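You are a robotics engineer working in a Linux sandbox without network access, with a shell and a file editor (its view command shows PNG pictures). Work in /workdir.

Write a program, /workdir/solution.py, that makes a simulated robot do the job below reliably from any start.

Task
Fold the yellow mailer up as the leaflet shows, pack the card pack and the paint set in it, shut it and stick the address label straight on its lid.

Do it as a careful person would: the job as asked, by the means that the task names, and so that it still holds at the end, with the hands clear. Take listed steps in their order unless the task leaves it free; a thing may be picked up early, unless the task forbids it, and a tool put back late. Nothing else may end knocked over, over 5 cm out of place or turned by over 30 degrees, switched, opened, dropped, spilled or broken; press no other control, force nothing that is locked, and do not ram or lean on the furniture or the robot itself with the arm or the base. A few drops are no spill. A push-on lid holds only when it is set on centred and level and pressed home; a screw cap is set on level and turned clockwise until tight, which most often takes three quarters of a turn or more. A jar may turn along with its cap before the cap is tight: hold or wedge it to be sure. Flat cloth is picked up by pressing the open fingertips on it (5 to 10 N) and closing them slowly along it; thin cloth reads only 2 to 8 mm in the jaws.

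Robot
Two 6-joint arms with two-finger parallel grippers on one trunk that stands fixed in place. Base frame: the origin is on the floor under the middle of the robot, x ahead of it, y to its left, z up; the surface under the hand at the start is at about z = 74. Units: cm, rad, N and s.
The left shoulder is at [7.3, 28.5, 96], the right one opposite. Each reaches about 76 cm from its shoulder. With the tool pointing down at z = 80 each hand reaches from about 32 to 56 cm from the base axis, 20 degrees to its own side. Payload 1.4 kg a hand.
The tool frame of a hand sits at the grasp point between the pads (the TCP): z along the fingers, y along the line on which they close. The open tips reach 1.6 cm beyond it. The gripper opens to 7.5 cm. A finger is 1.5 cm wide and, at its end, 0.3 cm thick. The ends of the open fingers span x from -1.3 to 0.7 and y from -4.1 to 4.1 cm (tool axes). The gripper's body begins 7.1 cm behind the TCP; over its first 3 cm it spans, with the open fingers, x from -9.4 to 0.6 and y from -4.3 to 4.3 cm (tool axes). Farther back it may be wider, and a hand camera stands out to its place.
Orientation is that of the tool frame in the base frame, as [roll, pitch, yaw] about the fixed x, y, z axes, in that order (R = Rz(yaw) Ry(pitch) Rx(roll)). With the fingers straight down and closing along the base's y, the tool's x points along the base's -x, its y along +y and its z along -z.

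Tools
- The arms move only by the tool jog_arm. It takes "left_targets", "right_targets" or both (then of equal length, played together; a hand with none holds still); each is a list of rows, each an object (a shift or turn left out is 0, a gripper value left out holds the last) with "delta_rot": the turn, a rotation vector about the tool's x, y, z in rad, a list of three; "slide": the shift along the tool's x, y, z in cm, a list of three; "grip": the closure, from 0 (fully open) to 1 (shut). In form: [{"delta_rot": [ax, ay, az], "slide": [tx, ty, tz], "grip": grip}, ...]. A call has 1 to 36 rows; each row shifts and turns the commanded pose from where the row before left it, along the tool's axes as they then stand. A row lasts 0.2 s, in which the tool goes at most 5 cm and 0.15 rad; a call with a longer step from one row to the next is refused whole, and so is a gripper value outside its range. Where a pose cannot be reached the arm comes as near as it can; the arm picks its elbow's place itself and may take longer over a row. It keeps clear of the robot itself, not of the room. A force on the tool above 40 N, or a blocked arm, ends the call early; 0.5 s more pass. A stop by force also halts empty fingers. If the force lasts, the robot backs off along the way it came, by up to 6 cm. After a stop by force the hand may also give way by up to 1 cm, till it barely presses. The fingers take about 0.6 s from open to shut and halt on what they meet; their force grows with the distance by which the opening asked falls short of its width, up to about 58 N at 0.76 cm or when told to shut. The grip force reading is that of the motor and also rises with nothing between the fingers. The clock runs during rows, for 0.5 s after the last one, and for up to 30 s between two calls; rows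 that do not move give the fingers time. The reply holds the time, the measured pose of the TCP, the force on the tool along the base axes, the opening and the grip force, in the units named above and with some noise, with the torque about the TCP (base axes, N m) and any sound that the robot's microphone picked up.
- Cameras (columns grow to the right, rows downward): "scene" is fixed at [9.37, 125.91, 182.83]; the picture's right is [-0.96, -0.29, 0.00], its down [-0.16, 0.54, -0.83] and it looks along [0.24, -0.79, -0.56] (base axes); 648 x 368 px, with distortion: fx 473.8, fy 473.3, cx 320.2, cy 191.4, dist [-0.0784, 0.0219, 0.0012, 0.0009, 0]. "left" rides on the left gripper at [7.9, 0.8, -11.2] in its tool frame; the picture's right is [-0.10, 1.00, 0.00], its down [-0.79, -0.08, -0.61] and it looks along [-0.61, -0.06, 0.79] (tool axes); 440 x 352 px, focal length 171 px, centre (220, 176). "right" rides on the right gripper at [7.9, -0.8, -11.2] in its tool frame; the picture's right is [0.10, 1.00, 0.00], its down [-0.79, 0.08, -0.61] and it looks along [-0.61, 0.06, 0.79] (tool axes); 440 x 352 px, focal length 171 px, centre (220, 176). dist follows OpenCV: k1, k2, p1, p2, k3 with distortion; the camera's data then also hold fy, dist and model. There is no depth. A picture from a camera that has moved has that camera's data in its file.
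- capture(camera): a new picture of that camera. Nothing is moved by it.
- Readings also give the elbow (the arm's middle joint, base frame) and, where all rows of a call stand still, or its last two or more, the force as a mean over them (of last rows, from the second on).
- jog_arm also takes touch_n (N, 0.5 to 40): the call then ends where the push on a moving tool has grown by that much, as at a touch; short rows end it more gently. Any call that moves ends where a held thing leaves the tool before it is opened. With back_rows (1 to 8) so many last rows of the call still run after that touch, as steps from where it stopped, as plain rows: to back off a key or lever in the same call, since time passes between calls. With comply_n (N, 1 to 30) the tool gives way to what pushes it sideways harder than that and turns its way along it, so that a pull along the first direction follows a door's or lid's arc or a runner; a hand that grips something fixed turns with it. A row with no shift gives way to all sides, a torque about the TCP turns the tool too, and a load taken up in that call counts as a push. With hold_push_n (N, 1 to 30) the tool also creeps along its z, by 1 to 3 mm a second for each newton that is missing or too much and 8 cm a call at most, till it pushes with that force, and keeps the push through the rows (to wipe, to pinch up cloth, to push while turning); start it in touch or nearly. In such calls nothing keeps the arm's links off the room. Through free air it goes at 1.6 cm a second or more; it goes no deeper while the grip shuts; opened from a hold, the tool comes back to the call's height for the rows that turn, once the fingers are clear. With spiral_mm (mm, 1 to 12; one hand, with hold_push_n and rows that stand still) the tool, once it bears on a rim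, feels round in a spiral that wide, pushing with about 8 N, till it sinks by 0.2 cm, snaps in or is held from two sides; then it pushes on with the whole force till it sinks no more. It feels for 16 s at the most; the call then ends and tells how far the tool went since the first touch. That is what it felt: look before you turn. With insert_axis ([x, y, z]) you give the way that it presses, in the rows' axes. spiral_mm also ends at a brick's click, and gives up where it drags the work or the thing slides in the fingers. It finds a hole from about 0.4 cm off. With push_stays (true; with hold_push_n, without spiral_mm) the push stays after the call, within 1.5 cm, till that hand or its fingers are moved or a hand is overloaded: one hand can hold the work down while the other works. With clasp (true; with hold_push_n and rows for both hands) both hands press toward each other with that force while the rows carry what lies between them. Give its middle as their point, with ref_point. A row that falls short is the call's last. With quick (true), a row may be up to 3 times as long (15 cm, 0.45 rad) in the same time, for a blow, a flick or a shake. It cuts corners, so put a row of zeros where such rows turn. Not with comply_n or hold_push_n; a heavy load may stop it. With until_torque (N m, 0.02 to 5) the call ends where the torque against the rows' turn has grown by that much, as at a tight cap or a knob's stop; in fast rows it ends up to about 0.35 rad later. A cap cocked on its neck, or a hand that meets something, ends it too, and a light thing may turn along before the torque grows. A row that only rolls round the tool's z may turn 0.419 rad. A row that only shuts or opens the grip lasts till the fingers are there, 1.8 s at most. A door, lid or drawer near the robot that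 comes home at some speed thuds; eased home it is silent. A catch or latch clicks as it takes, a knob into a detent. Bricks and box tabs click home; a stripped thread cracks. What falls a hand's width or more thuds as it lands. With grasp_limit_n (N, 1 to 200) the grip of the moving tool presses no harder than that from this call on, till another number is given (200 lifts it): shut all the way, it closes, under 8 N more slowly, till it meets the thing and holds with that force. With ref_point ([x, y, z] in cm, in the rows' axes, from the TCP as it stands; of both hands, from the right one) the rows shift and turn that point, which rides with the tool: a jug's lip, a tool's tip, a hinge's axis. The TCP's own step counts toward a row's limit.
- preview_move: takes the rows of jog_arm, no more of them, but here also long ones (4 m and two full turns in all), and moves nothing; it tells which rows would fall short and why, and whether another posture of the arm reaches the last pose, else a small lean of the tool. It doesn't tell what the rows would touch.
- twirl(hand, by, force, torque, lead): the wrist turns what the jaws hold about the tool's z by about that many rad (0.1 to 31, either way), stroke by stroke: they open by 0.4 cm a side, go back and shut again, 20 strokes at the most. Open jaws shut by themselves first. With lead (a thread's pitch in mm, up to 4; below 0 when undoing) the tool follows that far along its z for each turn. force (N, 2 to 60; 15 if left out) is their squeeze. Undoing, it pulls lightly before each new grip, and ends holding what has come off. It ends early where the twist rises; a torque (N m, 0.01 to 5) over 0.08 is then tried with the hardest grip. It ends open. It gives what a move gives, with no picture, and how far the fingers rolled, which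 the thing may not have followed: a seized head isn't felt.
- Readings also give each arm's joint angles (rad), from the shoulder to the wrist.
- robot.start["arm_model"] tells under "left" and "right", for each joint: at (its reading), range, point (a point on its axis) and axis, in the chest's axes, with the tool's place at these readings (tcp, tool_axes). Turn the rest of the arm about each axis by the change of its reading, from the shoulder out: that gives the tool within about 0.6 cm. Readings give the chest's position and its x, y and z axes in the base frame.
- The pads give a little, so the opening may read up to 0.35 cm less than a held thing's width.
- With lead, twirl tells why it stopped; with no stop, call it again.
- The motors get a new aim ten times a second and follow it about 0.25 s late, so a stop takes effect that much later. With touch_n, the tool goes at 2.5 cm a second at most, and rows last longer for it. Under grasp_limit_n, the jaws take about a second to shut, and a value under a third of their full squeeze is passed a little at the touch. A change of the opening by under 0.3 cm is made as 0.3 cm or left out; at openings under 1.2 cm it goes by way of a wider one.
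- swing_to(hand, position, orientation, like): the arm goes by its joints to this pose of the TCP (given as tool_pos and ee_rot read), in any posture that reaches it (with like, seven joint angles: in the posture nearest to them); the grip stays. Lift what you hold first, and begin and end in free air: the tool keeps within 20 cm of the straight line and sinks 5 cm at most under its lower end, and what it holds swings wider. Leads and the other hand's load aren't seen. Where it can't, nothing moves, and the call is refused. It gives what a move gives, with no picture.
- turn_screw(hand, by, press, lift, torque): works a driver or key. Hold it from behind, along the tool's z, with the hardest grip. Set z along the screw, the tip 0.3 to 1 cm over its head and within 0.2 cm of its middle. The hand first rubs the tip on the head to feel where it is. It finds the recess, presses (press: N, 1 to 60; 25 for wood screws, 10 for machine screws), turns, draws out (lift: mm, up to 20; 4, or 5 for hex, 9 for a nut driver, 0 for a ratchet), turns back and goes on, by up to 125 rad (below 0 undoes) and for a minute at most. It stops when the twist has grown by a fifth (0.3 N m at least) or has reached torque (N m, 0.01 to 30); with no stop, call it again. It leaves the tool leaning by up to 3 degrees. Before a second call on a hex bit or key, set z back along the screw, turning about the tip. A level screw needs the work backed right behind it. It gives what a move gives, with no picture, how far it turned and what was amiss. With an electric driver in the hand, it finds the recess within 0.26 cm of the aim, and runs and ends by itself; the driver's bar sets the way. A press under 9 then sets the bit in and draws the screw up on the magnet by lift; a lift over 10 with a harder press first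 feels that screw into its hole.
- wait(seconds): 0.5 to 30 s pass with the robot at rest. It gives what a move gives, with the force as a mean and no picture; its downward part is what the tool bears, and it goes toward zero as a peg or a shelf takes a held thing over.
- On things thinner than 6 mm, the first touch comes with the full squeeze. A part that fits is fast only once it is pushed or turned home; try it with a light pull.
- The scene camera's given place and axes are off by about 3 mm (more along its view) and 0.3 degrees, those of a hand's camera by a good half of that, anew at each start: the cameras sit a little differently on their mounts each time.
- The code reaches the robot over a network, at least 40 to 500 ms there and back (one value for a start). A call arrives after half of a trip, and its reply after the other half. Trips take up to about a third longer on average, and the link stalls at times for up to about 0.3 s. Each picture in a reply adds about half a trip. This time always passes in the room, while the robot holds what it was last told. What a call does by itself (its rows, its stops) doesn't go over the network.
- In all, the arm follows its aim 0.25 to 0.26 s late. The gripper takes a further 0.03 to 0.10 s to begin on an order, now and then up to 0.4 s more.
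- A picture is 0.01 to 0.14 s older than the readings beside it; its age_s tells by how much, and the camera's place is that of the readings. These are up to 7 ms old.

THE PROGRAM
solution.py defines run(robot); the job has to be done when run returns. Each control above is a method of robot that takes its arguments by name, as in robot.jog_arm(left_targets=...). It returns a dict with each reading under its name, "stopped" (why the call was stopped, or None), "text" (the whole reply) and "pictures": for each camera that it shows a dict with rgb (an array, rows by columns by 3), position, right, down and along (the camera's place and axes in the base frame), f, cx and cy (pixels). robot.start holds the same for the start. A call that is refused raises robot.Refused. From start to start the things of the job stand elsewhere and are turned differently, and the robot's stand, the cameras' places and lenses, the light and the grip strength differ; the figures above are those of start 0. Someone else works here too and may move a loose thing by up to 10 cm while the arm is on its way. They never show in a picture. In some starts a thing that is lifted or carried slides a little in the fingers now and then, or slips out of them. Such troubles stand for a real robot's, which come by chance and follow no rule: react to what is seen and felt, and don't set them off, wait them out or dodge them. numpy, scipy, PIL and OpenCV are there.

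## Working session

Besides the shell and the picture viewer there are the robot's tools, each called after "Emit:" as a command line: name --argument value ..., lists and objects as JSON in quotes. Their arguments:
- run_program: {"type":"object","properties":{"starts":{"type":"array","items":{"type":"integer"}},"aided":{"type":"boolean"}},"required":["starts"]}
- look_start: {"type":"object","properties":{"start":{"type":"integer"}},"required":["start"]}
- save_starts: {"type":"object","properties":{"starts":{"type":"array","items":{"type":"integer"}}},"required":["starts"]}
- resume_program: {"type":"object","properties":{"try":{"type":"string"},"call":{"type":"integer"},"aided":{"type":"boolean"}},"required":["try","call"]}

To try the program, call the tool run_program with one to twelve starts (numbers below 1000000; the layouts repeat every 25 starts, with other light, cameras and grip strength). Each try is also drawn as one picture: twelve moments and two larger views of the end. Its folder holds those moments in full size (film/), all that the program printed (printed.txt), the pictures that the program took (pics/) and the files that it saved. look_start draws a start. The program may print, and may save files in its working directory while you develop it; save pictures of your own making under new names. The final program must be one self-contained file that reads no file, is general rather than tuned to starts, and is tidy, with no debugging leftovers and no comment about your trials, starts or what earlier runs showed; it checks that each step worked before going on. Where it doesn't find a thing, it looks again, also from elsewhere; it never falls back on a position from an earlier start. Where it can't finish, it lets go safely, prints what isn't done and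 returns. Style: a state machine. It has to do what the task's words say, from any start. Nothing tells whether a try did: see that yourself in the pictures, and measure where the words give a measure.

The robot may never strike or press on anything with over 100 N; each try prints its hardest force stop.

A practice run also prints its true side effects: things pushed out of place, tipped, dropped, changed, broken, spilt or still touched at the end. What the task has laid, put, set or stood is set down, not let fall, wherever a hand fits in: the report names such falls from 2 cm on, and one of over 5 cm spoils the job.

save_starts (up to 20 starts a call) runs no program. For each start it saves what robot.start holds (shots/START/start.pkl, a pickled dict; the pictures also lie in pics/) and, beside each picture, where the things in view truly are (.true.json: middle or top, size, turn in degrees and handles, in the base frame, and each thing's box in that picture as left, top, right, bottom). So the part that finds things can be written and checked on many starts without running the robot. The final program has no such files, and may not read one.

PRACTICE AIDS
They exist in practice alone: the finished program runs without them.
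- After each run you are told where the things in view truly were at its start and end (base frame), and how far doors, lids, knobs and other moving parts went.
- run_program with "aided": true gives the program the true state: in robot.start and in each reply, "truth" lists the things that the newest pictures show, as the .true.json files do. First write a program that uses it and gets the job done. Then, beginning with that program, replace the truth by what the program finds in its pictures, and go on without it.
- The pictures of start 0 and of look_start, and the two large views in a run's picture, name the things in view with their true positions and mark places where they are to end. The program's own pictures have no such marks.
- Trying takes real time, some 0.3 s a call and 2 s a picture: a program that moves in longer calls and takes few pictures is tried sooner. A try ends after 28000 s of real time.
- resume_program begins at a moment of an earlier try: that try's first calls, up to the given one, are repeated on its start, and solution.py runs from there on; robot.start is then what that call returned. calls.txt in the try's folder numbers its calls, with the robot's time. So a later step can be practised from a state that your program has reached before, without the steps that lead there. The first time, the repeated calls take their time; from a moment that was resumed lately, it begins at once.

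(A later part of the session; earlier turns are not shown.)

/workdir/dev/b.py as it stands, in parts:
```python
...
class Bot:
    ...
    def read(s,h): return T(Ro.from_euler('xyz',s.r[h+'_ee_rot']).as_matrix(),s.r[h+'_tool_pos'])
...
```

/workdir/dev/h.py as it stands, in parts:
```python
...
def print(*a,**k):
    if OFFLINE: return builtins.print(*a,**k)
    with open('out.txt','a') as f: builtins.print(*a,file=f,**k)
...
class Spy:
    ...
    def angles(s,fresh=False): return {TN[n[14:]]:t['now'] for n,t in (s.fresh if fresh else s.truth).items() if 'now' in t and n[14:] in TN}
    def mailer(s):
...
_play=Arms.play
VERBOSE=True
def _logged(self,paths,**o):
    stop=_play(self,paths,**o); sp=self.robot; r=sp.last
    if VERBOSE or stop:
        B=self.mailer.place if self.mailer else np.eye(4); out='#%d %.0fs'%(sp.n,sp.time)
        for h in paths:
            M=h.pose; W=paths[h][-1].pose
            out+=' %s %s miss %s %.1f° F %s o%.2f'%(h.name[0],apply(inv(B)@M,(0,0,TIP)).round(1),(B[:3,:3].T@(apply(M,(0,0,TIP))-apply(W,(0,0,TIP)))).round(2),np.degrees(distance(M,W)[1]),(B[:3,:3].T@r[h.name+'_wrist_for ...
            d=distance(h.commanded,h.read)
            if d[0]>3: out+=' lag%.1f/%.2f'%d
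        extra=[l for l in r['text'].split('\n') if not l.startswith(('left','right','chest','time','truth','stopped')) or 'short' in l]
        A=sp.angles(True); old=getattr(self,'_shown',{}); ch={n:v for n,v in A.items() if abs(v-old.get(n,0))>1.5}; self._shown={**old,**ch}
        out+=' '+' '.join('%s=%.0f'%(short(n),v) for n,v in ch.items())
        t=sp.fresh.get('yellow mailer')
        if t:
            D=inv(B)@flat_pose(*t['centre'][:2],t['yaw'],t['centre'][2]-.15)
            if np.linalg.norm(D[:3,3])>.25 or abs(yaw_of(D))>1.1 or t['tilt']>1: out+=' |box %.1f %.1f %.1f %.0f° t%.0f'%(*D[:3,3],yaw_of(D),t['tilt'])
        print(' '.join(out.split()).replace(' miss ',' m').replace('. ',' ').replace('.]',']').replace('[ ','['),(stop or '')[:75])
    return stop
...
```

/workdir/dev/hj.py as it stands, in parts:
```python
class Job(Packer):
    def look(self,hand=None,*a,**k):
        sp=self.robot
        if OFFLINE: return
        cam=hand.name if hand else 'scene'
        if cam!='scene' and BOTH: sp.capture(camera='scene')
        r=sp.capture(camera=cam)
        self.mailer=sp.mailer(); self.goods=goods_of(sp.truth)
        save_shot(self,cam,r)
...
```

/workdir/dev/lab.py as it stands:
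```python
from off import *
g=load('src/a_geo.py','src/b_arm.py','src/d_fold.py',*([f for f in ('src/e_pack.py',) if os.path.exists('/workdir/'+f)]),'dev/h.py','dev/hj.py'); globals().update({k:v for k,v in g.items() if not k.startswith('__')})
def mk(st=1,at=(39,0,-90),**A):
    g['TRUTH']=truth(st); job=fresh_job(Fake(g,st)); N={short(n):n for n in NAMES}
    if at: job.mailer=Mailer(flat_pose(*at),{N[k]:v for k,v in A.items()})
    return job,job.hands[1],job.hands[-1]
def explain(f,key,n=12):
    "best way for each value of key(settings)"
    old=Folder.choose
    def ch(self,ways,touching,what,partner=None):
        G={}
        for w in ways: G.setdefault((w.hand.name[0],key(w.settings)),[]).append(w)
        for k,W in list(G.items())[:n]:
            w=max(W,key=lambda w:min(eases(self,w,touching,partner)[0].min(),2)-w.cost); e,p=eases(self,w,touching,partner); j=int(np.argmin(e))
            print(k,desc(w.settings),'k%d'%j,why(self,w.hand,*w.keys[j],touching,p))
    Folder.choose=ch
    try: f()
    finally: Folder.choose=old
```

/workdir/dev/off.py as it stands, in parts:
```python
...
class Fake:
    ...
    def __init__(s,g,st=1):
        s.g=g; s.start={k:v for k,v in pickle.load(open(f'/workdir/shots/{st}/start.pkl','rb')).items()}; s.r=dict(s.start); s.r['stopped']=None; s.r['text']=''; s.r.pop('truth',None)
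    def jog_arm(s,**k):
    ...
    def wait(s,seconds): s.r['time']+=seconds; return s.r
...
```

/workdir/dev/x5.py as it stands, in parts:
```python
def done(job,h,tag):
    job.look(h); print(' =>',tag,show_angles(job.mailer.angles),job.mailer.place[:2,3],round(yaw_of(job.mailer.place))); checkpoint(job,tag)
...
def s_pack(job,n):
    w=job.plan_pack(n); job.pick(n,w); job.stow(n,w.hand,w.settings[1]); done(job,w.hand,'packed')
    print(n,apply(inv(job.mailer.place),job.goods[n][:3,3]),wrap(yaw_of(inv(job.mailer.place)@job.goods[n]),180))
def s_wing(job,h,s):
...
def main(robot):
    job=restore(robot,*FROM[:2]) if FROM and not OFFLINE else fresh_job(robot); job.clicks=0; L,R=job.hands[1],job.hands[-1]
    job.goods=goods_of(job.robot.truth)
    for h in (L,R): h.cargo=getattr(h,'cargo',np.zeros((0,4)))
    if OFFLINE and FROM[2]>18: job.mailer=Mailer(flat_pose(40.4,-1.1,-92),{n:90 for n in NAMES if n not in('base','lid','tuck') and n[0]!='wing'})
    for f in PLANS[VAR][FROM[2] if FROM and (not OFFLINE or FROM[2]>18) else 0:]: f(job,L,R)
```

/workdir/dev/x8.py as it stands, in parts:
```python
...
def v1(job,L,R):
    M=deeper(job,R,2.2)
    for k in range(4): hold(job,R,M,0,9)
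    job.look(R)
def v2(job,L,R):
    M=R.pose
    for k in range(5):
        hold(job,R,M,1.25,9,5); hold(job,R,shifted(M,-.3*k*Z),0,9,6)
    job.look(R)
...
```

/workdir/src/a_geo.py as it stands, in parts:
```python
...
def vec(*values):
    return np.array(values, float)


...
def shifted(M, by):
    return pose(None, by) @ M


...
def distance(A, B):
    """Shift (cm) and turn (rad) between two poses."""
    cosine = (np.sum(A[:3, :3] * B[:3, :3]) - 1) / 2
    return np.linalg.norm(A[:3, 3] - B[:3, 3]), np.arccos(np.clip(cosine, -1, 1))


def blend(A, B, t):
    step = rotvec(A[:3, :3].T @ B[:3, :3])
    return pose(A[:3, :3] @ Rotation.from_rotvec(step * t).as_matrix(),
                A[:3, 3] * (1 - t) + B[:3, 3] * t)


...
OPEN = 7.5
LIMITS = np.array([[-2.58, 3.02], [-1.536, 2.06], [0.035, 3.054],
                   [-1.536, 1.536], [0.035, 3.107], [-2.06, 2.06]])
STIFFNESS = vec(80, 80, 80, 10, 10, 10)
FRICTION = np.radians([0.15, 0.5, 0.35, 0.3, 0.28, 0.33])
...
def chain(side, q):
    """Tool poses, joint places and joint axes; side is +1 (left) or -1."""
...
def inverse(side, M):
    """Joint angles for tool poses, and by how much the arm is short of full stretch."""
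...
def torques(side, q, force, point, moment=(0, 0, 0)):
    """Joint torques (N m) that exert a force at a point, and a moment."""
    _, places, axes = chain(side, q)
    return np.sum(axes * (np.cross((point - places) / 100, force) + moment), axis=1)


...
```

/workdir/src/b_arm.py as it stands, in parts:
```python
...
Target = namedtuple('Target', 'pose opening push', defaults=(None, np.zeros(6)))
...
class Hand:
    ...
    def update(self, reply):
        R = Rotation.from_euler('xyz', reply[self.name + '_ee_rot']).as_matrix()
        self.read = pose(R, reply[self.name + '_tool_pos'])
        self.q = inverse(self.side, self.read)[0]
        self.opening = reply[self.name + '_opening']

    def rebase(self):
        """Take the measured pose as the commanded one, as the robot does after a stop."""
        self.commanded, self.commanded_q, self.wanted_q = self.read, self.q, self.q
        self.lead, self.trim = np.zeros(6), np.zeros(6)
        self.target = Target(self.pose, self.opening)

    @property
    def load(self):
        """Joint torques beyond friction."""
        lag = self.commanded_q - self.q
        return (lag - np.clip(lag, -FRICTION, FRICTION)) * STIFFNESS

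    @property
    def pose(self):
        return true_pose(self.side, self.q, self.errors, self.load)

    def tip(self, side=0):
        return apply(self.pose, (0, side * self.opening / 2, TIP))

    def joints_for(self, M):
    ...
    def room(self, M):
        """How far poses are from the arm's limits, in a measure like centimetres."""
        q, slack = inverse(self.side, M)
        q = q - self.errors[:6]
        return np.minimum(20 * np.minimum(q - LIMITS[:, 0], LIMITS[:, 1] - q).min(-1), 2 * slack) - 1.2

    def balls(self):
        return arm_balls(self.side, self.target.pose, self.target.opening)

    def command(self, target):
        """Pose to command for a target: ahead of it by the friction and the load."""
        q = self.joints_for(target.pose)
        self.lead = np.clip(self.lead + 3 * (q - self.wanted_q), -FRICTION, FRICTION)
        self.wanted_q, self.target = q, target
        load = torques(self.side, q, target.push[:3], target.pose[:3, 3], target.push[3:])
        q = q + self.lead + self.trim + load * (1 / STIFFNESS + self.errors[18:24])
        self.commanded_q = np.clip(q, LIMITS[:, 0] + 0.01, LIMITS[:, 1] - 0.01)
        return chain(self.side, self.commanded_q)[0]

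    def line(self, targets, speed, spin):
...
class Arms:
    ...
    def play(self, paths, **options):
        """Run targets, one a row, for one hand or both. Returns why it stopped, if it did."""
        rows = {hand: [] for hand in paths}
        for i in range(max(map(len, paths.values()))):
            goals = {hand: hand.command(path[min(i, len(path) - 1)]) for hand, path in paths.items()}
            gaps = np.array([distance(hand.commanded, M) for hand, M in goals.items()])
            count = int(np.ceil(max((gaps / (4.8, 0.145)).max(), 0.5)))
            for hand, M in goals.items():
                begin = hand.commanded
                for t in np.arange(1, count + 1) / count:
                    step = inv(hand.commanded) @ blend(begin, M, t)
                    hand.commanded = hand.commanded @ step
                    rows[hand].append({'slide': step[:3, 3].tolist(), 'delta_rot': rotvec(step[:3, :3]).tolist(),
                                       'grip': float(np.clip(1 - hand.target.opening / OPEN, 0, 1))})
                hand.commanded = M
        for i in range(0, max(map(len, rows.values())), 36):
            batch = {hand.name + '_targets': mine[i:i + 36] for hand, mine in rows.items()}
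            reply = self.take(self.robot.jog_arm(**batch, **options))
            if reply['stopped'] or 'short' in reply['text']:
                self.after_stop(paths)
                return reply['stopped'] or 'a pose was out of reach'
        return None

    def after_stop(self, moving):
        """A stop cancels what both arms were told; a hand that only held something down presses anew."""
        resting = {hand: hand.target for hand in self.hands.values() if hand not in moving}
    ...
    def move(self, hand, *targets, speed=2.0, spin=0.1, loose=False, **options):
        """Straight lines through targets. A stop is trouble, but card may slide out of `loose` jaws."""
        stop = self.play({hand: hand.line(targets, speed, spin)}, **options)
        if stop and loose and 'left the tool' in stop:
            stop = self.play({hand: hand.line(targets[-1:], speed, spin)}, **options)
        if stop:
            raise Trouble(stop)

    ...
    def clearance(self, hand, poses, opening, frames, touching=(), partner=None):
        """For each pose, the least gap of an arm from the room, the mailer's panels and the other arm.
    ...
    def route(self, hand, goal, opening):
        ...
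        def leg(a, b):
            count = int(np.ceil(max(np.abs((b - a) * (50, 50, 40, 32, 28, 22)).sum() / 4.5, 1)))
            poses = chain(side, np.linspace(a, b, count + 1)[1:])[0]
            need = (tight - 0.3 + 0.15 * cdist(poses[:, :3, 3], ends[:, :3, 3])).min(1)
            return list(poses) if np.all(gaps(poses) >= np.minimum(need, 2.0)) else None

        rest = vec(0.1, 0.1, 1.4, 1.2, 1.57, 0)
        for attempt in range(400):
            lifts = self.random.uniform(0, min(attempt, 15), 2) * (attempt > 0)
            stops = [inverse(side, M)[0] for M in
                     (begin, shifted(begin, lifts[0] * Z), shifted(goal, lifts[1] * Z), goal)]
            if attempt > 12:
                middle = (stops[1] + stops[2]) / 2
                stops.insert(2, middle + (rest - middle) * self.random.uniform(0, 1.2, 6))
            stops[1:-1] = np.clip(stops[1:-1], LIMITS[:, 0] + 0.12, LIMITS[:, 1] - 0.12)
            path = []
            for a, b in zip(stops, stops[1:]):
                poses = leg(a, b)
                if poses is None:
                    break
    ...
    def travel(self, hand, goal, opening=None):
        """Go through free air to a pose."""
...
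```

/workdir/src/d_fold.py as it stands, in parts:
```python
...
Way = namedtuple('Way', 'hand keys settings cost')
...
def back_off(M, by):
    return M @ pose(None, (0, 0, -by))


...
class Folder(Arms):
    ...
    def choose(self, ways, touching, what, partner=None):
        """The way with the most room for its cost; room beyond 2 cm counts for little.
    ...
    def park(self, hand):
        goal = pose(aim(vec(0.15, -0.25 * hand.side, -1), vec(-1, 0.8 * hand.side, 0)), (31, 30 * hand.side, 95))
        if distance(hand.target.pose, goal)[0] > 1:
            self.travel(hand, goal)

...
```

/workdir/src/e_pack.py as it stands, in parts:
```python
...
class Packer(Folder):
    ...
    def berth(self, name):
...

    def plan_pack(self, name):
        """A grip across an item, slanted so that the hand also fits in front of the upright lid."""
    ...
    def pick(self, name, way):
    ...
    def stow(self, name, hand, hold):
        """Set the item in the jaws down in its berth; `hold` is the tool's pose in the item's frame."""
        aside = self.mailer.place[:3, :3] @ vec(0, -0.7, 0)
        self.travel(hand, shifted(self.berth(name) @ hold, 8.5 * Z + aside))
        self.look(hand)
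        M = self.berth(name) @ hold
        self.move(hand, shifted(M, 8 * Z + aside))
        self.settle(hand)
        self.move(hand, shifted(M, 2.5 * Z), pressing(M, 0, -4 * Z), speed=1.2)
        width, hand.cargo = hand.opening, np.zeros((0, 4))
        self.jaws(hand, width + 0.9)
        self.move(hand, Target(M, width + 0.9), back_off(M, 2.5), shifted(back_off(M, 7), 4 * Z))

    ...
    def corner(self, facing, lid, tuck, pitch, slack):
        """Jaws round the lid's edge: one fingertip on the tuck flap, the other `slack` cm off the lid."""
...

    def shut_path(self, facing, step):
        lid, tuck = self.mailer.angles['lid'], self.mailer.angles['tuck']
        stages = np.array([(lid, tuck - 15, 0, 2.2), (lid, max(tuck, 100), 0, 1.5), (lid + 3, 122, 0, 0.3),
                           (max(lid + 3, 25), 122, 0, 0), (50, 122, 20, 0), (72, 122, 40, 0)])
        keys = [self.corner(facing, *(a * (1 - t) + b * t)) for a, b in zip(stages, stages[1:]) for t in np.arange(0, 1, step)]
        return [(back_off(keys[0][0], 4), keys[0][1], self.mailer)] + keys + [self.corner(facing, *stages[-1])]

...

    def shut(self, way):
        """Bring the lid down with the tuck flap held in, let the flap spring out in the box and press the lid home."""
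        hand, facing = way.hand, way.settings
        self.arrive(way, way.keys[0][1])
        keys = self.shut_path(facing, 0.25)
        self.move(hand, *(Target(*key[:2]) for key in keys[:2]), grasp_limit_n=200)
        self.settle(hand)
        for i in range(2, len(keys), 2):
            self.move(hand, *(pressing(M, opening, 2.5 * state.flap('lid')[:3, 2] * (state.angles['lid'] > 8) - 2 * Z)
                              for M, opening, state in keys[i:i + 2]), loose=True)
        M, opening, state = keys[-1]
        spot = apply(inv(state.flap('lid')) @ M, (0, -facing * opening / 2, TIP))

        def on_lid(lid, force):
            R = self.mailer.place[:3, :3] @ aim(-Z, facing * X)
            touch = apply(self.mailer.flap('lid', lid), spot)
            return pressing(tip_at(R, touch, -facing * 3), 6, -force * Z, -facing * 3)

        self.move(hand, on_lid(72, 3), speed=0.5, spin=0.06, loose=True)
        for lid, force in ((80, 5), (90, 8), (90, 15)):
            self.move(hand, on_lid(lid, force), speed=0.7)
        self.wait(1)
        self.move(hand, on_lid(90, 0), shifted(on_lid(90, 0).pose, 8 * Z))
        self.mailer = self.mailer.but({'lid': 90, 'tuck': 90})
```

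```bash
cd /workdir; cat > dev/t8.py <<'E'
from lab import *
BOX=dict(fr=90,ba=90,Lfe=90,Rfe=90,Lbe=90,Rbe=90,Lo=90,Ro=90,Lr=90,Rr=90,Li=90,Ri=90)
job,L,R=mk(at=(40.4,-1.1,-92),**BOX); n='card pack'
w=job.plan_pack(n); job.pick(n,w); hold=w.settings[1]
G=shifted(job.berth(n)@hold,8.5*Z); B=R.target.pose
print(R.cargo, inverse(-1,G)[0], inverse(-1,B)[0])
P=chain(-1,np.linspace(inverse(-1,shifted(B,6*Z))[0],inverse(-1,G)[0],12))[0]
print(job.clearance(R,np.array([B,G]),0,job.mailer.frames,partner=L.balls()))
print(job.clearance(R,P,0,job.mailer.frames,partner=L.balls())); print(P[:,:3,3])
E
cd dev; python3 t8.py 2>&1 | grep -v '^#' | cut -c1-200
```

```text
 > take the card pack right (xy 0.6 -0.0 yaw -0 tilt 34, xy -0.6 0.0 yaw 180 tilt 34) cost 1.9 k3 Rr/finger7:0.9 table/cam:5.4
[[-2.38  1.4   2.9   2.  ]
 [-2.38 -1.4   2.9   2.  ]
 [ 0.1   1.4   1.22  2.  ]
 [ 0.1  -1.4   1.22  2.  ]
 [ 2.59  1.4  -0.46  2.  ]
 [ 2.59 -1.4  -0.46  2.  ]] [0.74 0.44 1.87 0.38 1.97 0.69] [-0.08  0.33  2.27 -0.04  1.45 -0.19]
[0.6  0.46]
[ 6.6   6.32  6.06  5.84  3.79  1.33 -0.41 -0.97 -1.68 -1.83 -0.76  0.46]
[[ 43.91 -31.88  86.57]
 [ 44.29 -29.49  86.36]
 [ 44.53 -27.04  86.17]
 [ 44.64 -24.54  85.98]
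 [ 44.6  -22.01  85.8 ]
 [ 44.42 -19.45  85.63]
 [ 44.08 -16.88  85.47]
 [ 43.59 -14.3   85.31]
 [ 42.93 -11.71  85.16]
 [ 42.12  -9.14  85.02]
 [ 41.14  -6.6   84.89]
 [ 40.    -4.09  84.77]]
```

```bash
cd /workdir; python3 - <<'E'
p='src/e_pack.py'; s=open(p).read()
s=s.replace("""        aside = self.mailer.place[:3, :3] @ vec(0, -0.7, 0)
        self.travel(hand, shifted(self.berth(name) @ hold, 8.5 * Z + aside))""","""        ahead = self.mailer.place[:3, 1]
        self.travel(hand, shifted(self.berth(name) @ hold, 9.5 * Z - 4 * ahead))""")
s=s.replace("shifted(M, 8 * Z + aside))","shifted(M, 8 * Z - 0.7 * ahead))")
open(p,'w').write(s)
E
dev/mk dev/x5.py; cd dev; ./o x5.py | tail -30 | cut -c1-200
```

```text
 > take the card pack right (xy 0.6 -0.0 yaw -0 tilt 34, xy -0.6 0.0 yaw 180 tilt 34) cost 1.9 k3 Rr/finger7:0.9 table/cam:5.4
 => packed fr=90 ba=90 Rfe=90 Rbe=90 Ro=90 Rr=90 Ri=90 Lfe=90 Lbe=90 Lo=90 Lr=90 Li=90 [40.4 -1.1] -92
card pack [30.54  5.17  1.1 ] -80.00000000000001
 > take the paint set right (xy 0.6 -0.0 yaw -0 tilt 34, xy -0.6 0.0 yaw 180 tilt 34) cost 2.1 k3 Lr/finger7:0.7 table/cam:5.4
 => packed fr=90 ba=90 Rfe=90 Rbe=90 Ro=90 Rr=90 Ri=90 Lfe=90 Lbe=90 Lo=90 Lr=90 Li=90 [40.4 -1.1] -92
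paint set [40.51  6.12  1.1 ] -87.00000000000001
 > sweep a flap round right (yaw 116 tilt 22, (1, 4), 156) cost 2.3 k5 li/finger1:1.5 j6:8.1
 > hold the mailer down left xy -4.0 -3.2 yaw -80 tilt 34 cost 3.1 k1 Li/finger7:0.4 other:1.1
 => wing fr=90 ba=90 Rfe=90 Rbe=90 Rw=90 Ro=90 Rr=90 Ri=90 Lfe=90 Lbe=90 Lo=90 Lr=90 Li=90 [40.4 -1.1] -92
 > sweep a flap round left (yaw -94 tilt 24, (-1, 4), 156) cost 2.2 k5 li/finger0:1.4 j6:1.8
 > hold the mailer down right xy 4.0 -3.2 yaw -30 tilt 34 cost 3.0 k1 fr/finger4:0.4 other:3.3
 => wing fr=90 ba=90 Rfe=90 Rbe=90 Rw=90 Ro=90 Rr=90 Ri=90 Lfe=90 Lbe=90 Lw=90 Lo=90 Lr=90 Li=90 [40.4 -1.1] -92
 > pinch a flap left ((-2.5, -15, -1), 2.4, 18, (li=-6 tu=86)) cost 1.2 k1 li/finger0:3.8 j4:9.0
 => tuck fr=90 ba=90 tu=62 Rfe=90 Rbe=90 Rw=90 Ro=90 Rr=90 Ri=90 Lfe=90 Lbe=90 Lw=90 Lo=90 Lr=90 Li=90 [40.4 -1.1] -92
  best [-7.8 -3.4 -3.5 -3.8 -4.7 -7.  -8.1] right -1 j6:-8.1 Rw/body:3.2
TROUBLE no room to shut the lid
cpu 8.149239301681519
```

```bash
cd /workdir; cat > dev/t8.py <<'E'
from lab import *
BOX=dict(fr=90,ba=90,Lfe=90,Rfe=90,Lbe=90,Rbe=90,Lo=90,Ro=90,Lr=90,Rr=90,Li=90,Ri=90,Lw=92,Rw=92,tu=62)
for at in ((40.4,-1.1,-92),(37,0,-90),(35,0,-90)):
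    job,L,R=mk(at=at,**BOX)
    explain(job.plan_shut,lambda s:s)
    for h,f in((R,1),(L,-1)): print(h.room(np.array([k[0] for k in job.shut_path(f,1)])))
E
cd dev; python3 t8.py 2>&1 | grep -v '^#' | cut -c1-200
```

```text
('l', 1) 1 k0 j4:-8.6 reach:-6.4
('l', -1) -1 k0 reach:-15.3 j4:-7.7
('r', 1) 1 k0 reach:-12.7 j4:-6.8
('r', -1) -1 k6 j6:-8.1 Rw/body:3.2
[-12.74  -9.11  -5.8   -4.41   1.43  13.99  17.45]
[-15.31 -11.77  -8.47  -6.19  -1.89  12.64  17.29]
('l', 1) 1 k6 j6:-7.5 trunk/link1:2.4
('l', -1) -1 k0 reach:-9.6 j4:-8.2
('r', 1) 1 k0 reach:-9.6 j4:-7.2
('r', -1) -1 k6 j6:-9.4 trunk/link1:2.4
[-9.57 -5.87 -5.04 -1.87  3.2  14.33 17.07]
[-9.57 -6.94 -6.12 -2.95  2.13 13.25 16.53]
('l', 1) 1 k6 j6:-8.8 trunk/link1:1.7
('l', -1) -1 k0 j4:-8.5 reach:-7.1
('r', 1) 1 k0 j4:-7.4 reach:-7.1
('r', -1) -1 k6 j6:-10.7 trunk/link1:1.7
[-7.42 -6.11 -1.98  0.51  4.27 14.49 16.76]
[-8.5  -7.19 -3.06 -0.57  3.19 13.41 16.22]
```

```bash
cd /workdir; python3 - <<'E'
p='src/e_pack.py'; s=open(p).read()
a=s.index("    def shut_path"); b=s.index("    def shut(self")
s=s[:a]+'''    def shut_path(self, stance, step):
        (facing, pitch), lid, tuck = stance, self.mailer.angles['lid'], self.mailer.angles['tuck']
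        stages = np.array([(lid, tuck - 15, pitch, 2.2), (lid + 3, max(tuck, 88), pitch, 1.8), (max(lid + 3, 16), 112, pitch - 5, 1),
                           (max(lid + 3, 30), 124, pitch - 8, 0), (50, 124, 22, 0), (72, 122, 40, 0)])
        keys = [self.corner(facing, *(a * (1 - t) + b * t)) for a, b in zip(stages, stages[1:]) for t in np.arange(0, 1, step)]
        return [(back_off(keys[0][0], 3), keys[0][1], self.mailer)] + keys + [self.corner(facing, *stages[-1])]

    def plan_shut(self):
        ways = [Way(hand, self.shut_path(stance, 1), stance, stance[1] / 20)
                for hand in self.hands.values() for stance in product((1, -1), (15, 22, 29, 36))]
        return self.choose(ways, ['lid', 'tuck', 'front'], 'shut the lid')

'''+s[b:]
s=s.replace("hand, facing = way.hand, way.settings\n","hand, facing = way.hand, way.settings[0]\n").replace("keys = self.shut_path(facing, 0.25)","keys = self.shut_path(way.settings, 0.25)")
open(p,'w').write(s)
E
cat > dev/t8.py <<'E'
from lab import *
BOX=dict(fr=90,ba=90,Lfe=90,Rfe=90,Lbe=90,Rbe=90,Lo=90,Ro=90,Lr=90,Rr=90,Li=90,Ri=90,Lw=92,Rw=92,tu=62)
for at in ((40.4,-1.1,-92),(37,0,-90)):
    job,L,R=mk(at=at,**BOX)
    for h,f in((R,1),(R,-1)):
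        for p in (15,22,29,36): print(f,p,h.room(np.array([k[0] for k in job.shut_path((f,p),1)])))
E
cd dev; python3 t8.py 2>&1 | grep -v '^#' | cut -c1-200
```

```text
1 15 [-3.71 -0.27  3.22  4.83  6.05 14.76 17.45]
1 22 [ 2.48  3.96  7.37  8.24  9.2  14.76 17.45]
1 29 [ 7.14  8.23 11.18 11.34 12.13 14.76 17.45]
1 36 [11.03 12.49 14.43 14.35 14.96 14.76 17.45]
-1 15 [-4.45 -4.23 -4.6  -5.04 -5.45 -7.14 -8.07]
-1 22 [-4.79 -4.46 -4.85 -5.45 -5.97 -7.14 -8.07]
-1 29 [-5.   -4.53 -4.95 -5.72 -6.37 -7.14 -8.07]
-1 36 [-5.04 -4.42 -4.87 -5.85 -6.63 -7.14 -8.07]
1 15 [-0.27  2.6   5.29  5.99  7.09 15.04 17.07]
1 22 [ 4.28  6.43  8.54  8.97  9.88 15.04 17.07]
1 29 [ 7.86  9.8  11.57 11.75 12.52 15.04 17.07]
1 36 [11.14 13.01 14.54 14.49 15.1  15.04 17.07]
-1 15 [-5.12 -4.88 -5.28 -5.76 -6.19 -8.12 -9.39]
-1 22 [-5.53 -5.16 -5.59 -6.23 -6.78 -8.12 -9.39]
-1 29 [-5.81 -5.28 -5.75 -6.56 -7.26 -8.12 -9.39]
-1 36 [-5.92 -5.23 -5.73 -6.77 -7.61 -8.12 -9.39]
```

```bash
cd /workdir; dev/mk dev/x5.py; cd dev; ./o x5.py | tail -3 | cut -c1-200
```

```text
 > shut the lid right (1, 22) cost 1.8 k0 reach:2.5 j4:3.1
 => shut fr=90 ba=90 li=90 tu=90 Rfe=90 Rbe=90 Rw=90 Ro=90 Rr=90 Ri=90 Lfe=90 Lbe=90 Lw=90 Lo=90 Lr=90 Li=90 [40.4 -1.1] -92
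cpu 7.557513236999512
```

Emit:
resume_program --try "061_start1" --call 412 --aided true

```text
start 1: the program ran to its end; ended at 636 s after 36 calls; force stops 0; side effects: none; picture: runs/062_start1/film.png
truly, at the start (base frame, cm): yellow mailer middle [36.7, 1.4, 74.1], turned -88.0 degrees; card pack middle [44.5, -31.8, 76.0], turned -172.0 degrees; yellow mailer inside top [37.1, 1.4, 74.3], turned -88.0 degrees; paint set middle [45.1, -41.8, 76.0], turned -179.0 degrees; address label middle [42.7, 30.3, 81.5], turned -73.0 degrees; yellow mailer left front ear middle [27.6, 12.8, 74.1], turned to -0.0 degrees (shut 90.0, open 0.0); yellow mailer left outer wall middle [36.4, 13.8, 74.1], turned to -0.0 degrees (shut 90.0, open 0.0); yellow mailer left wall top middle [36.3, 17.2, 74.1], turned to 0.0 degrees (shut 90.0, open 0.0); yellow mailer front wall middle [27.8, 1.2, 74.1], turned to 0.0 degrees (shut 90.0, open 0.0); yellow mailer left inner wall middle [36.2, 20.5, 74.1], turned to 0.0 degrees (shut 90.0, open 0.0); yellow mailer left back ear middle [45.2, 13.3, 74.1], turned to 0.0 degrees (shut 90.0, open 0.0); yellow mailer back wall middle [45.7, 1.7, 74.1], turned to -0.0 degrees (shut 90.0, open 0.0); yellow mailer right inner wall middle [37.2, -17.7, 74.1], turned to 0.0 degrees (shut 90.0, open 0.0); yellow mailer right wall top middle [37.1, -14.3, 74.1], turned to 0.0 degrees (shut 90.0, open 0.0); yellow mailer right front ear middle [28.2, -10.4, 74.1], turned to -0.0 degrees (shut 90.0, open 0.0); yellow mailer right outer wall middle [37.1, -11.0, 74.1], turned to -0.0 degrees (shut 90.0, open 0.0)
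truly, at the end (base frame, cm): yellow mailer middle [40.1, -1.6, 74.1], turned -90.0 degrees; card pack middle [40.1, -5.0, 75.2], turned 179.0 degrees; yellow mailer inside top [40.5, -1.6, 74.3], turned -90.0 degrees; paint set middle [34.6, -21.7, 74.9], turned -172.0 degrees; address label middle [42.7, 30.3, 81.5], turned -73.0 degrees; yellow mailer right lid wing middle [46.2, -12.1, 86.1], turned to 0.3 degrees (shut 90.0, open 0.0); yellow mailer tuck flap middle [46.3, -1.6, 94.4], turned to -0.0 degrees (shut 90.0, open 0.0); yellow mailer right wall top middle [40.1, -10.7, 80.3], turned to 85.9 degrees (shut 90.0, open 0.0); yellow mailer lid middle [46.1, -1.6, 86.0], turned to -0.4 degrees (shut 90.0, open 0.0); yellow mailer right outer wall middle [40.1, -11.0, 77.2], turned to 89.6 degrees (shut 90.0, open 0.0); yellow mailer right inner wall middle [40.1, -10.3, 77.3], turned to 93.4 degrees (shut 90.0, open 0.0); label feeder middle [46.3, 31.5, 77.7], turned -73.0 degrees; yellow mailer front wall middle [34.2, -1.7, 77.2], turned to 89.3 degrees (shut 90.0, open 0.0); yellow mailer back wall middle [46.0, -1.6, 77.2], turned to 89.6 degrees (shut 90.0, open 0.0); yellow mailer left lid wing middle [46.1, 8.8, 86.1], turned to 0.2 degrees (shut 90.0, open 0.0); yellow mailer left wall top middle [40.1, 7.4, 80.3], turned to 87.4 degrees (shut 90.0, open 0.0)
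truly, parts that move: yellow mailer left front ear turns from 90 (shut) to 0 (open) degrees: -0 at the start, -0 to 90 on the way, 89.5 at the end; yellow mailer left outer wall turns from 90 (shut) to 0 (open) degrees: -0 at the start, -0 to 90.6 on the way, 89.5 at the end; yellow mailer left wall top turns from 90 (shut) to 0 (open) degrees: 0 at the start, 0 to 89.8 on the way, 87.4 at the end; yellow mailer front wall turns from 90 (shut) to 0 (open) degrees: 0 at the start, 0 to 89.3 on the way, 89.3 at the end; yellow mailer left inner wall turns from 90 (shut) to 0 (open) degrees: 0 at the start, 0 to 125.2 on the way, 91.9 at the end; yellow mailer left back ear turns from 90 (shut) to 0 (open) degrees: 0 at the start, 0 to 0 on the way, 0 at the end; yellow mailer back wall turns from 90 (shut) to 0 (open) degrees: -0 at the start, -0 to 89.7 on the way, 89.6 at the end; yellow mailer right inner wall turns from 90 (shut) to 0 (open) degrees: 0 at the start, 0 to 93.4 on the way, 93.4 at the end
```

```bash
cd /workdir; dev/lg 062_start1 | sed 's/m\[.*F/F/; s/Rfe=90 Rbe=90//; s/Lfe=90 Lbe=90//' | head -120
```

```text
 > take the card pack right (xy 0.6 -0.0 yaw -0 tilt 34, xy -0.6 0.0 yaw 180 tilt 34) cost 1.9 k3 Rr/finger7:0.9 table/cam:5.4
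 tab 8.58 0.13 #422 jaws 0.00>5.54 grip 31 Fz 2  
#432 614s r [3.9 -0.8 0.6] F [4 -4 11] o5.54 |box 0.3 -0.2 -0.1 1° t0 
 tab 8.58 0.13 #433 jaws 6.44>6.44 grip 0 Fz 0  
#434 618s r [3.3 -3.7 10.4] F [1 1 -2] o6.44 |box 0.5 -0.3 -0.1 2° t0 
 => packed fr=89 ba=90  Ro=90 Rr=86 Ri=93  Lo=90 Lr=87 Li=92 [40.1 -1.6] -90
== CK 436 packed t=618 Lfe=90 Lo=90 Lr=87 fr=89 Li=92 Lbe=90 ba=90 Ri=93 Rr=86 Rfe=90 Ro=90 Rbe=90
card pack [ 3.4  -0.02  0.3 ] 88.65149955727372
 > take the paint set right (xy 0.6 -0.0 yaw -0 tilt 34, xy -0.6 0.0 yaw 180 tilt 34) cost 2.1 k3 Li/finger7:0.7 table/cam:5.4
 tab nan nan #445 jaws 0.00>4.96 grip 26 Fz 2  
#448 636s r [13.6 -3.2 21.4] F [-1 0 -0] o2.00 stopped in row 11 (right hand): the held thing left the tool; the commanded
TROUBLE stopped in row 11 (right hand): the held thing left the tool; the commanded pose is now the measured one
```

```bash
cd /workdir; cat runs/062_start1/out.txt | cut -c1-150; ls runs/062_start1/pics
```

```text
 > take the card pack right (xy 0.6 -0.0 yaw -0 tilt 34, xy -0.6 0.0 yaw 180 tilt 34) cost 1.9 k3 Rr/finger7:0.9 table/cam:5.4
#413 592s l [-30.3 -10.4 19.3] m[0.06 -0.21 -0.12] 1.2° F [0 1 -3] o3.04 
#414 594s r [30.8 4.9 7.9] m[0.3 -0.51 -0.83] 3.8° F [-0 -2 1] o7.48 
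#417 596s r [30.9 4.6 3.3] m[0.45 -0.88 -0.9 ] 4.2° F [0 1 1] o7.48 
#418 597s r [30.7 4 2.9] m[0.19 -1.4 -1.36] 3.8° F [0 2 -2] o7.48 
#419 598s r [30.5 4.4 3.5] m[-0.01 -1.08 -0.73] 2.7° F [-1 -1 0] o7.48 
#420 599s r [30.5 4.4 3.6] m[0.01 -1.06 -0.69] 2.7° F [0 2 -0] o7.48 
#421 600s r [30.5 4.6 1.4] m[0.05 -0.9 -0.32] 1.8° F [0 -2 4] o7.48 
 tab 8.58 0.13 #422 jaws 0.00>5.54 grip 31 Fz 2  
#424 604s r [30.4 4.3 4.3] m[-0.06 -1.1 -0.91] 3.2° F [1 2 -3] o5.54 
#425 608s r [3.5 -4.5 9.1] m[0.54 -1.13 -1.36] 4.6° F [-1 0 -0] o5.54 
#428 609s r [3.6 -1.4 7.3] m[0.59 -1.28 -1.62] 4.5° F [2 -2 1] o5.54 
#429 610s r [3.3 -0.9 7.4] m[0.34 -0.84 -1.5 ] 3.4° F [-1 0 -1] o5.54 
#430 611s r [3.4 -0.6 8 ] m[0.36 -0.48 -0.89] 2.1° F [-2 1 -2] o5.54 
#431 612s r [3.4 -0.7 8.1] m[0.36 -0.57 -0.88] 2.4° F [-1 1 -2] o5.54 
#432 614s r [3.9 -0.8 0.6] m[0.87 -1.44 -0.31] 3.2° F [4 -4 11] o5.54 |box 0.3 -0.2 -0.1 1° t0 
 tab 8.58 0.13 #433 jaws 6.44>6.44 grip 0 Fz 0  
#434 618s r [3.3 -3.7 10.4] m[0.32 -0.38 -0.35] 1.8° F [1 1 -2] o6.44 |box 0.5 -0.3 -0.1 2° t0 
 => packed fr=89 ba=90 Rfe=90 Rbe=90 Ro=90 Rr=86 Ri=93 Lfe=90 Lbe=90 Lo=90 Lr=87 Li=92 [40.1 -1.6] -90
== CK 436 packed t=618 Lfe=90 Lo=90 Lr=87 fr=89 Li=92 Lbe=90 ba=90 Ri=93 Rr=86 Rfe=90 Ro=90 Rbe=90
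card pack [ 3.4  -0.02  0.3 ] 88.65149955727372
 > take the paint set right (xy 0.6 -0.0 yaw -0 tilt 34, xy -0.6 0.0 yaw 180 tilt 34) cost 2.1 k3 Li/finger7:0.7 table/cam:5.4
#437 623s r [40.8 4.5 7.8] m[0.59 -0.6 -0.92] 0.7° F [0 1 0] o7.50 
#440 624s r [40.7 4.5 3.3] m[0.52 -0.81 -0.93] 0.9° F [-0 -0 2] o7.50 
#441 625s r [40.6 4.6 3.3] m[0.39 -0.7 -0.89] 0.5° F [1 0 -1] o7.50 
#442 626s r [40.3 4.9 3.7] m[0.08 -0.45 -0.56] 0.3° F [1 1 -0] o7.50 
#443 627s r [40.1 5.1 3.8] m[-0.05 -0.23 -0.42] 0.3° F [0 0 -1] o7.50 
#444 628s r [40.2 5.2 1.5] m[0 -0.06 -0.19] 0.2° F [0 -0 3] o7.50 
 tab nan nan #445 jaws 0.00>4.96 grip 26 Fz 2  
#447 633s r [40.1 5.1 4.7] m[-0.07 -0.25 -0.5 ] 0.4° F [0 -0 -2] o4.96 
#448 636s r [13.6 -3.2 21.4] m[17.08 0.21 10.94] 19.8° F [-1 0 -0] o2.00 stopped in row 11 (right hand): the held thing left the tool; the commanded
TROUBLE stopped in row 11 (right hand): the held thing left the tool; the commanded pose is now the measured one
467_left.json
467_left.png
470_scene.json
470_scene.png
471_right.json
471_right.png
481_scene.json
481_scene.png
482_right.json
482_right.png
490_scene.json
490_scene.png
491_right.json
491_right.png
493_scene.json
493_scene.png
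494_right.json
494_right.png
```

```bash
cd /workdir; python3 - <<'E'
p='src/b_arm.py'; s=open(p).read()
s=s.replace("""        self.opening = reply[self.name + '_opening']

    def rebase(self):
        \"\"\"Take the measured pose as the commanded one, as the robot does after a stop.\"\"\"
        self.commanded, self.commanded_q, self.wanted_q = self.read, self.q, self.q
        self.lead, self.trim = np.zeros(6), np.zeros(6)
        self.target = Target(self.pose, self.opening)

    @property
    def load(self):
        \"\"\"Joint torques beyond friction.\"\"\"
        lag = self.commanded_q - self.q
        return (lag - np.clip(lag, -FRICTION, FRICTION)) * STIFFNESS
""","""        self.opening = reply[self.name + '_opening']
        self.lag = -torques(self.side, self.q, reply[self.name + '_wrist_force'], self.read[:3, 3],
                            reply[self.name + '_ft_torque']) / STIFFNESS

    def rebase(self):
        \"\"\"Start afresh from where the hand is, as the robot does after a stop.\"\"\"
        self.commanded, self.wanted_q, self.readings = self.read, self.q, 0
        self.lead, self.trim = np.zeros(6), np.zeros(6)
        self.target = Target(self.pose, self.opening)
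        self.observe()

    def observe(self):
        \"\"\"Rows are steps from a commanded pose that is never told; the motors' torque gives it away.\"\"\"
        self.readings += 1
        self.commanded = blend(self.commanded, chain(self.side, self.q + self.lag)[0], max(1 / self.readings, 0.1))

    @property
    def load(self):
        \"\"\"Joint torques beyond friction.\"\"\"
        return (self.lag - np.clip(self.lag, -FRICTION, FRICTION)) * STIFFNESS
""")
s=s.replace("""        self.commanded_q = np.clip(q, LIMITS[:, 0] + 0.01, LIMITS[:, 1] - 0.01)
        return chain(self.side, self.commanded_q)[0]
""","""        return chain(self.side, np.clip(q, LIMITS[:, 0] + 0.01, LIMITS[:, 1] - 0.01))[0]
""")
s=s.replace("""                return reply['stopped'] or 'a pose was out of reach'
        return None
""","""                return reply['stopped'] or 'a pose was out of reach'
        for hand in paths:
            hand.observe()
        return None
""")
open(p,'w').write(s)
p='dev/h.py'; s=open(p).read()
s=s.replace("""            d=distance(h.commanded,h.read)
""","""            d=distance(h.commanded,h.read)
            if OBS: out+=' obs%s'%(np.degrees(h.q+h.lag-inverse(h.side,h.commanded)[0])*10).round().astype(int)
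""").replace("VERBOSE=True","VERBOSE=True; OBS=True")
open(p,'w').write(s)
p='dev/x5.py'; s=open(p).read()
s=s.replace("for h in (L,R): h.cargo=getattr(h,'cargo',np.zeros((0,4)))","""for h in (L,R):
        if not hasattr(h,'lag'): h.cargo=np.zeros((0,4)); h.update(robot.start if 'left_opening' in robot.start else job.robot.wait(seconds=.5)); h.rebase()""")
s=s.replace("""    w=job.plan_pack(n); job.pick(n,w); job.stow(n,w.hand,w.settings[1]); done(job,w.hand,'packed')
""","""    for k in range(4):
        try: w=job.plan_pack(n); job.pick(n,w); job.stow(n,w.hand,w.settings[1]); break
        except Trouble as e:
            print('trouble',e); h=w.hand; h.cargo=np.zeros((0,4)); job.move(h,Target(shifted(h.target.pose,3*Z),OPEN)); job.park(h); job.look(h)
    done(job,w.hand,'packed')
""")
open(p,'w').write(s)
p='src/e_pack.py'; s=open(p).read()
s=s.replace("""        self.travel(hand, shifted(self.berth(name) @ hold, 9.5 * Z - 4 * ahead))""","""        self.travel(hand, shifted(self.berth(name) @ hold, 9 * Z - 4 * ahead))""")
open(p,'w').write(s)
p='src/b_arm.py'; s=open(p).read()
s=s.replace("""            lifts = self.random.uniform(0, min(attempt, 15), 2) * (attempt > 0)
""","""            lifts = self.random.uniform(0, min(attempt / (1 + len(hand.cargo)), 15), 2)
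""")
s=s.replace("if attempt > 12:","if attempt > 12 or len(hand.cargo) and attempt % 2:")
open(p,'w').write(s)
E
sed -i "s/^    def wait(s,seconds).*/    def wait(s,seconds): s.r['time']+=seconds; return s.r/" dev/off.py
python3 - <<'E'
p='/workdir/dev/off.py'; s=open(p).read()
s=s.replace("s.r.pop('truth',None)","s.r.pop('truth',None); [d.update({h+k:[0,0,0] for h in('left','right') for k in('_wrist_force','_ft_torque')}) for d in(s.r,s.start)]")
open(p,'w').write(s)
E
dev/mk dev/x5.py; cd dev; ./o x5.py | tail -3 | cut -c1-200
```

```text
 > shut the lid right (1, 22) cost 1.8 k0 reach:2.5 j4:3.1
 => shut fr=90 ba=90 li=90 tu=90 Rfe=90 Rbe=90 Rw=90 Ro=90 Rr=90 Ri=90 Lfe=90 Lbe=90 Lw=90 Lo=90 Lr=90 Li=90 [40.4 -1.1] -92
cpu 7.629508972167969
```

Emit:
resume_program --try "061_start1" --call 412 --aided true

```text
start 1: the program ran to its end; ended at 764 s after 118 calls; force stops 0; side effects: none; picture: runs/063_start1/film.png
truly, at the start (base frame, cm): yellow mailer middle [36.7, 1.4, 74.1], turned -88.0 degrees; card pack middle [44.5, -31.8, 76.0], turned -172.0 degrees; yellow mailer inside top [37.1, 1.4, 74.3], turned -88.0 degrees; paint set middle [45.1, -41.8, 76.0], turned -179.0 degrees; address label middle [42.7, 30.3, 81.5], turned -73.0 degrees; yellow mailer left front ear middle [27.6, 12.8, 74.1], turned to -0.0 degrees (shut 90.0, open 0.0); yellow mailer left outer wall middle [36.4, 13.8, 74.1], turned to -0.0 degrees (shut 90.0, open 0.0); yellow mailer left wall top middle [36.3, 17.2, 74.1], turned to 0.0 degrees (shut 90.0, open 0.0); yellow mailer front wall middle [27.8, 1.2, 74.1], turned to 0.0 degrees (shut 90.0, open 0.0); yellow mailer left inner wall middle [36.2, 20.5, 74.1], turned to 0.0 degrees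 (shut 90.0, open 0.0); yellow mailer left back ear middle [45.2, 13.3, 74.1], turned to 0.0 degrees (shut 90.0, open 0.0); yellow mailer back wall middle [45.7, 1.7, 74.1], turned to -0.0 degrees (shut 90.0, open 0.0); yellow mailer right inner wall middle [37.2, -17.7, 74.1], turned to 0.0 degrees (shut 90.0, open 0.0); yellow mailer right wall top middle [37.1, -14.3, 74.1], turned to 0.0 degrees (shut 90.0, open 0.0); yellow mailer right front ear middle [28.2, -10.4, 74.1], turned to -0.0 degrees (shut 90.0, open 0.0); yellow mailer right outer wall middle [37.1, -11.0, 74.1], turned to -0.0 degrees (shut 90.0, open 0.0)
truly, at the end (base frame, cm): yellow mailer middle [43.0, -0.8, 74.1], turned -94.0 degrees; card pack middle [43.1, -4.2, 75.2], turned -180.0 degrees; yellow mailer inside top [43.4, -0.8, 74.3], turned -94.0 degrees; paint set middle [42.9, 2.2, 75.2], turned 179.0 degrees; address label middle [42.7, 30.3, 81.5], turned -73.0 degrees; yellow mailer tuck flap middle [36.9, -0.4, 86.2], turned to 51.4 degrees (shut 90.0, open 0.0); yellow mailer lid middle [44.1, -0.9, 83.6], turned to 53.1 degrees (shut 90.0, open 0.0); yellow mailer front wall middle [37.2, -0.4, 77.2], turned to 90.9 degrees (shut 90.0, open 0.0); yellow mailer right lid wing middle [42.2, -9.0, 81.8], turned to 90.4 degrees (shut 90.0, open 0.0); yellow mailer left lid wing middle [43.2, 7.2, 81.8], turned to 94.7 degrees (shut 90.0, open 0.0); yellow mailer right wall top middle [42.4, -9.8, 80.3], turned to 85.2 degrees (shut 90.0, open 0.0); yellow mailer left wall top middle [43.6, 8.2, 80.3], turned to 86.5 degrees (shut 90.0, open 0.0); yellow mailer right inner wall middle [42.4, -9.4, 77.3], turned to 94.1 degrees (shut 90.0, open 0.0); yellow mailer left inner wall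 middle [43.6, 7.8, 77.3], turned to 92.8 degrees (shut 90.0, open 0.0); yellow mailer right outer wall middle [42.4, -10.1, 77.2], turned to 89.6 degrees (shut 90.0, open 0.0); yellow mailer left outer wall middle [43.6, 8.5, 77.2], turned to 89.6 degrees (shut 90.0, open 0.0)
truly, parts that move: yellow mailer left front ear turns from 90 (shut) to 0 (open) degrees: -0 at the start, -0 to 89.5 on the way, 89.5 at the end; yellow mailer left outer wall turns from 90 (shut) to 0 (open) degrees: -0 at the start, -0 to 89.6 on the way, 89.6 at the end; yellow mailer left wall top turns from 90 (shut) to 0 (open) degrees: 0 at the start, 0 to 87.4 on the way, 86.5 at the end; yellow mailer front wall turns from 90 (shut) to 0 (open) degrees: 0 at the start, 0 to 91.3 on the way, 90.9 at the end; yellow mailer left inner wall turns from 90 (shut) to 0 (open) degrees: 0 at the start, 0 to 92.8 on the way, 92.8 at the end; yellow mailer left back ear turns from 90 (shut) to 0 (open) degrees: 0 at the start, 0 to 0 on the way, 0 at the end; yellow mailer back wall turns from 90 (shut) to 0 (open) degrees: -0 at the start, -0 to 91.3 on the way, 91.3 at the end; yellow mailer right inner wall turns from 90 (shut) to 0 (open) degrees: 0 at the start, 0 to 94.1 on the way, 94.1 at the end
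```

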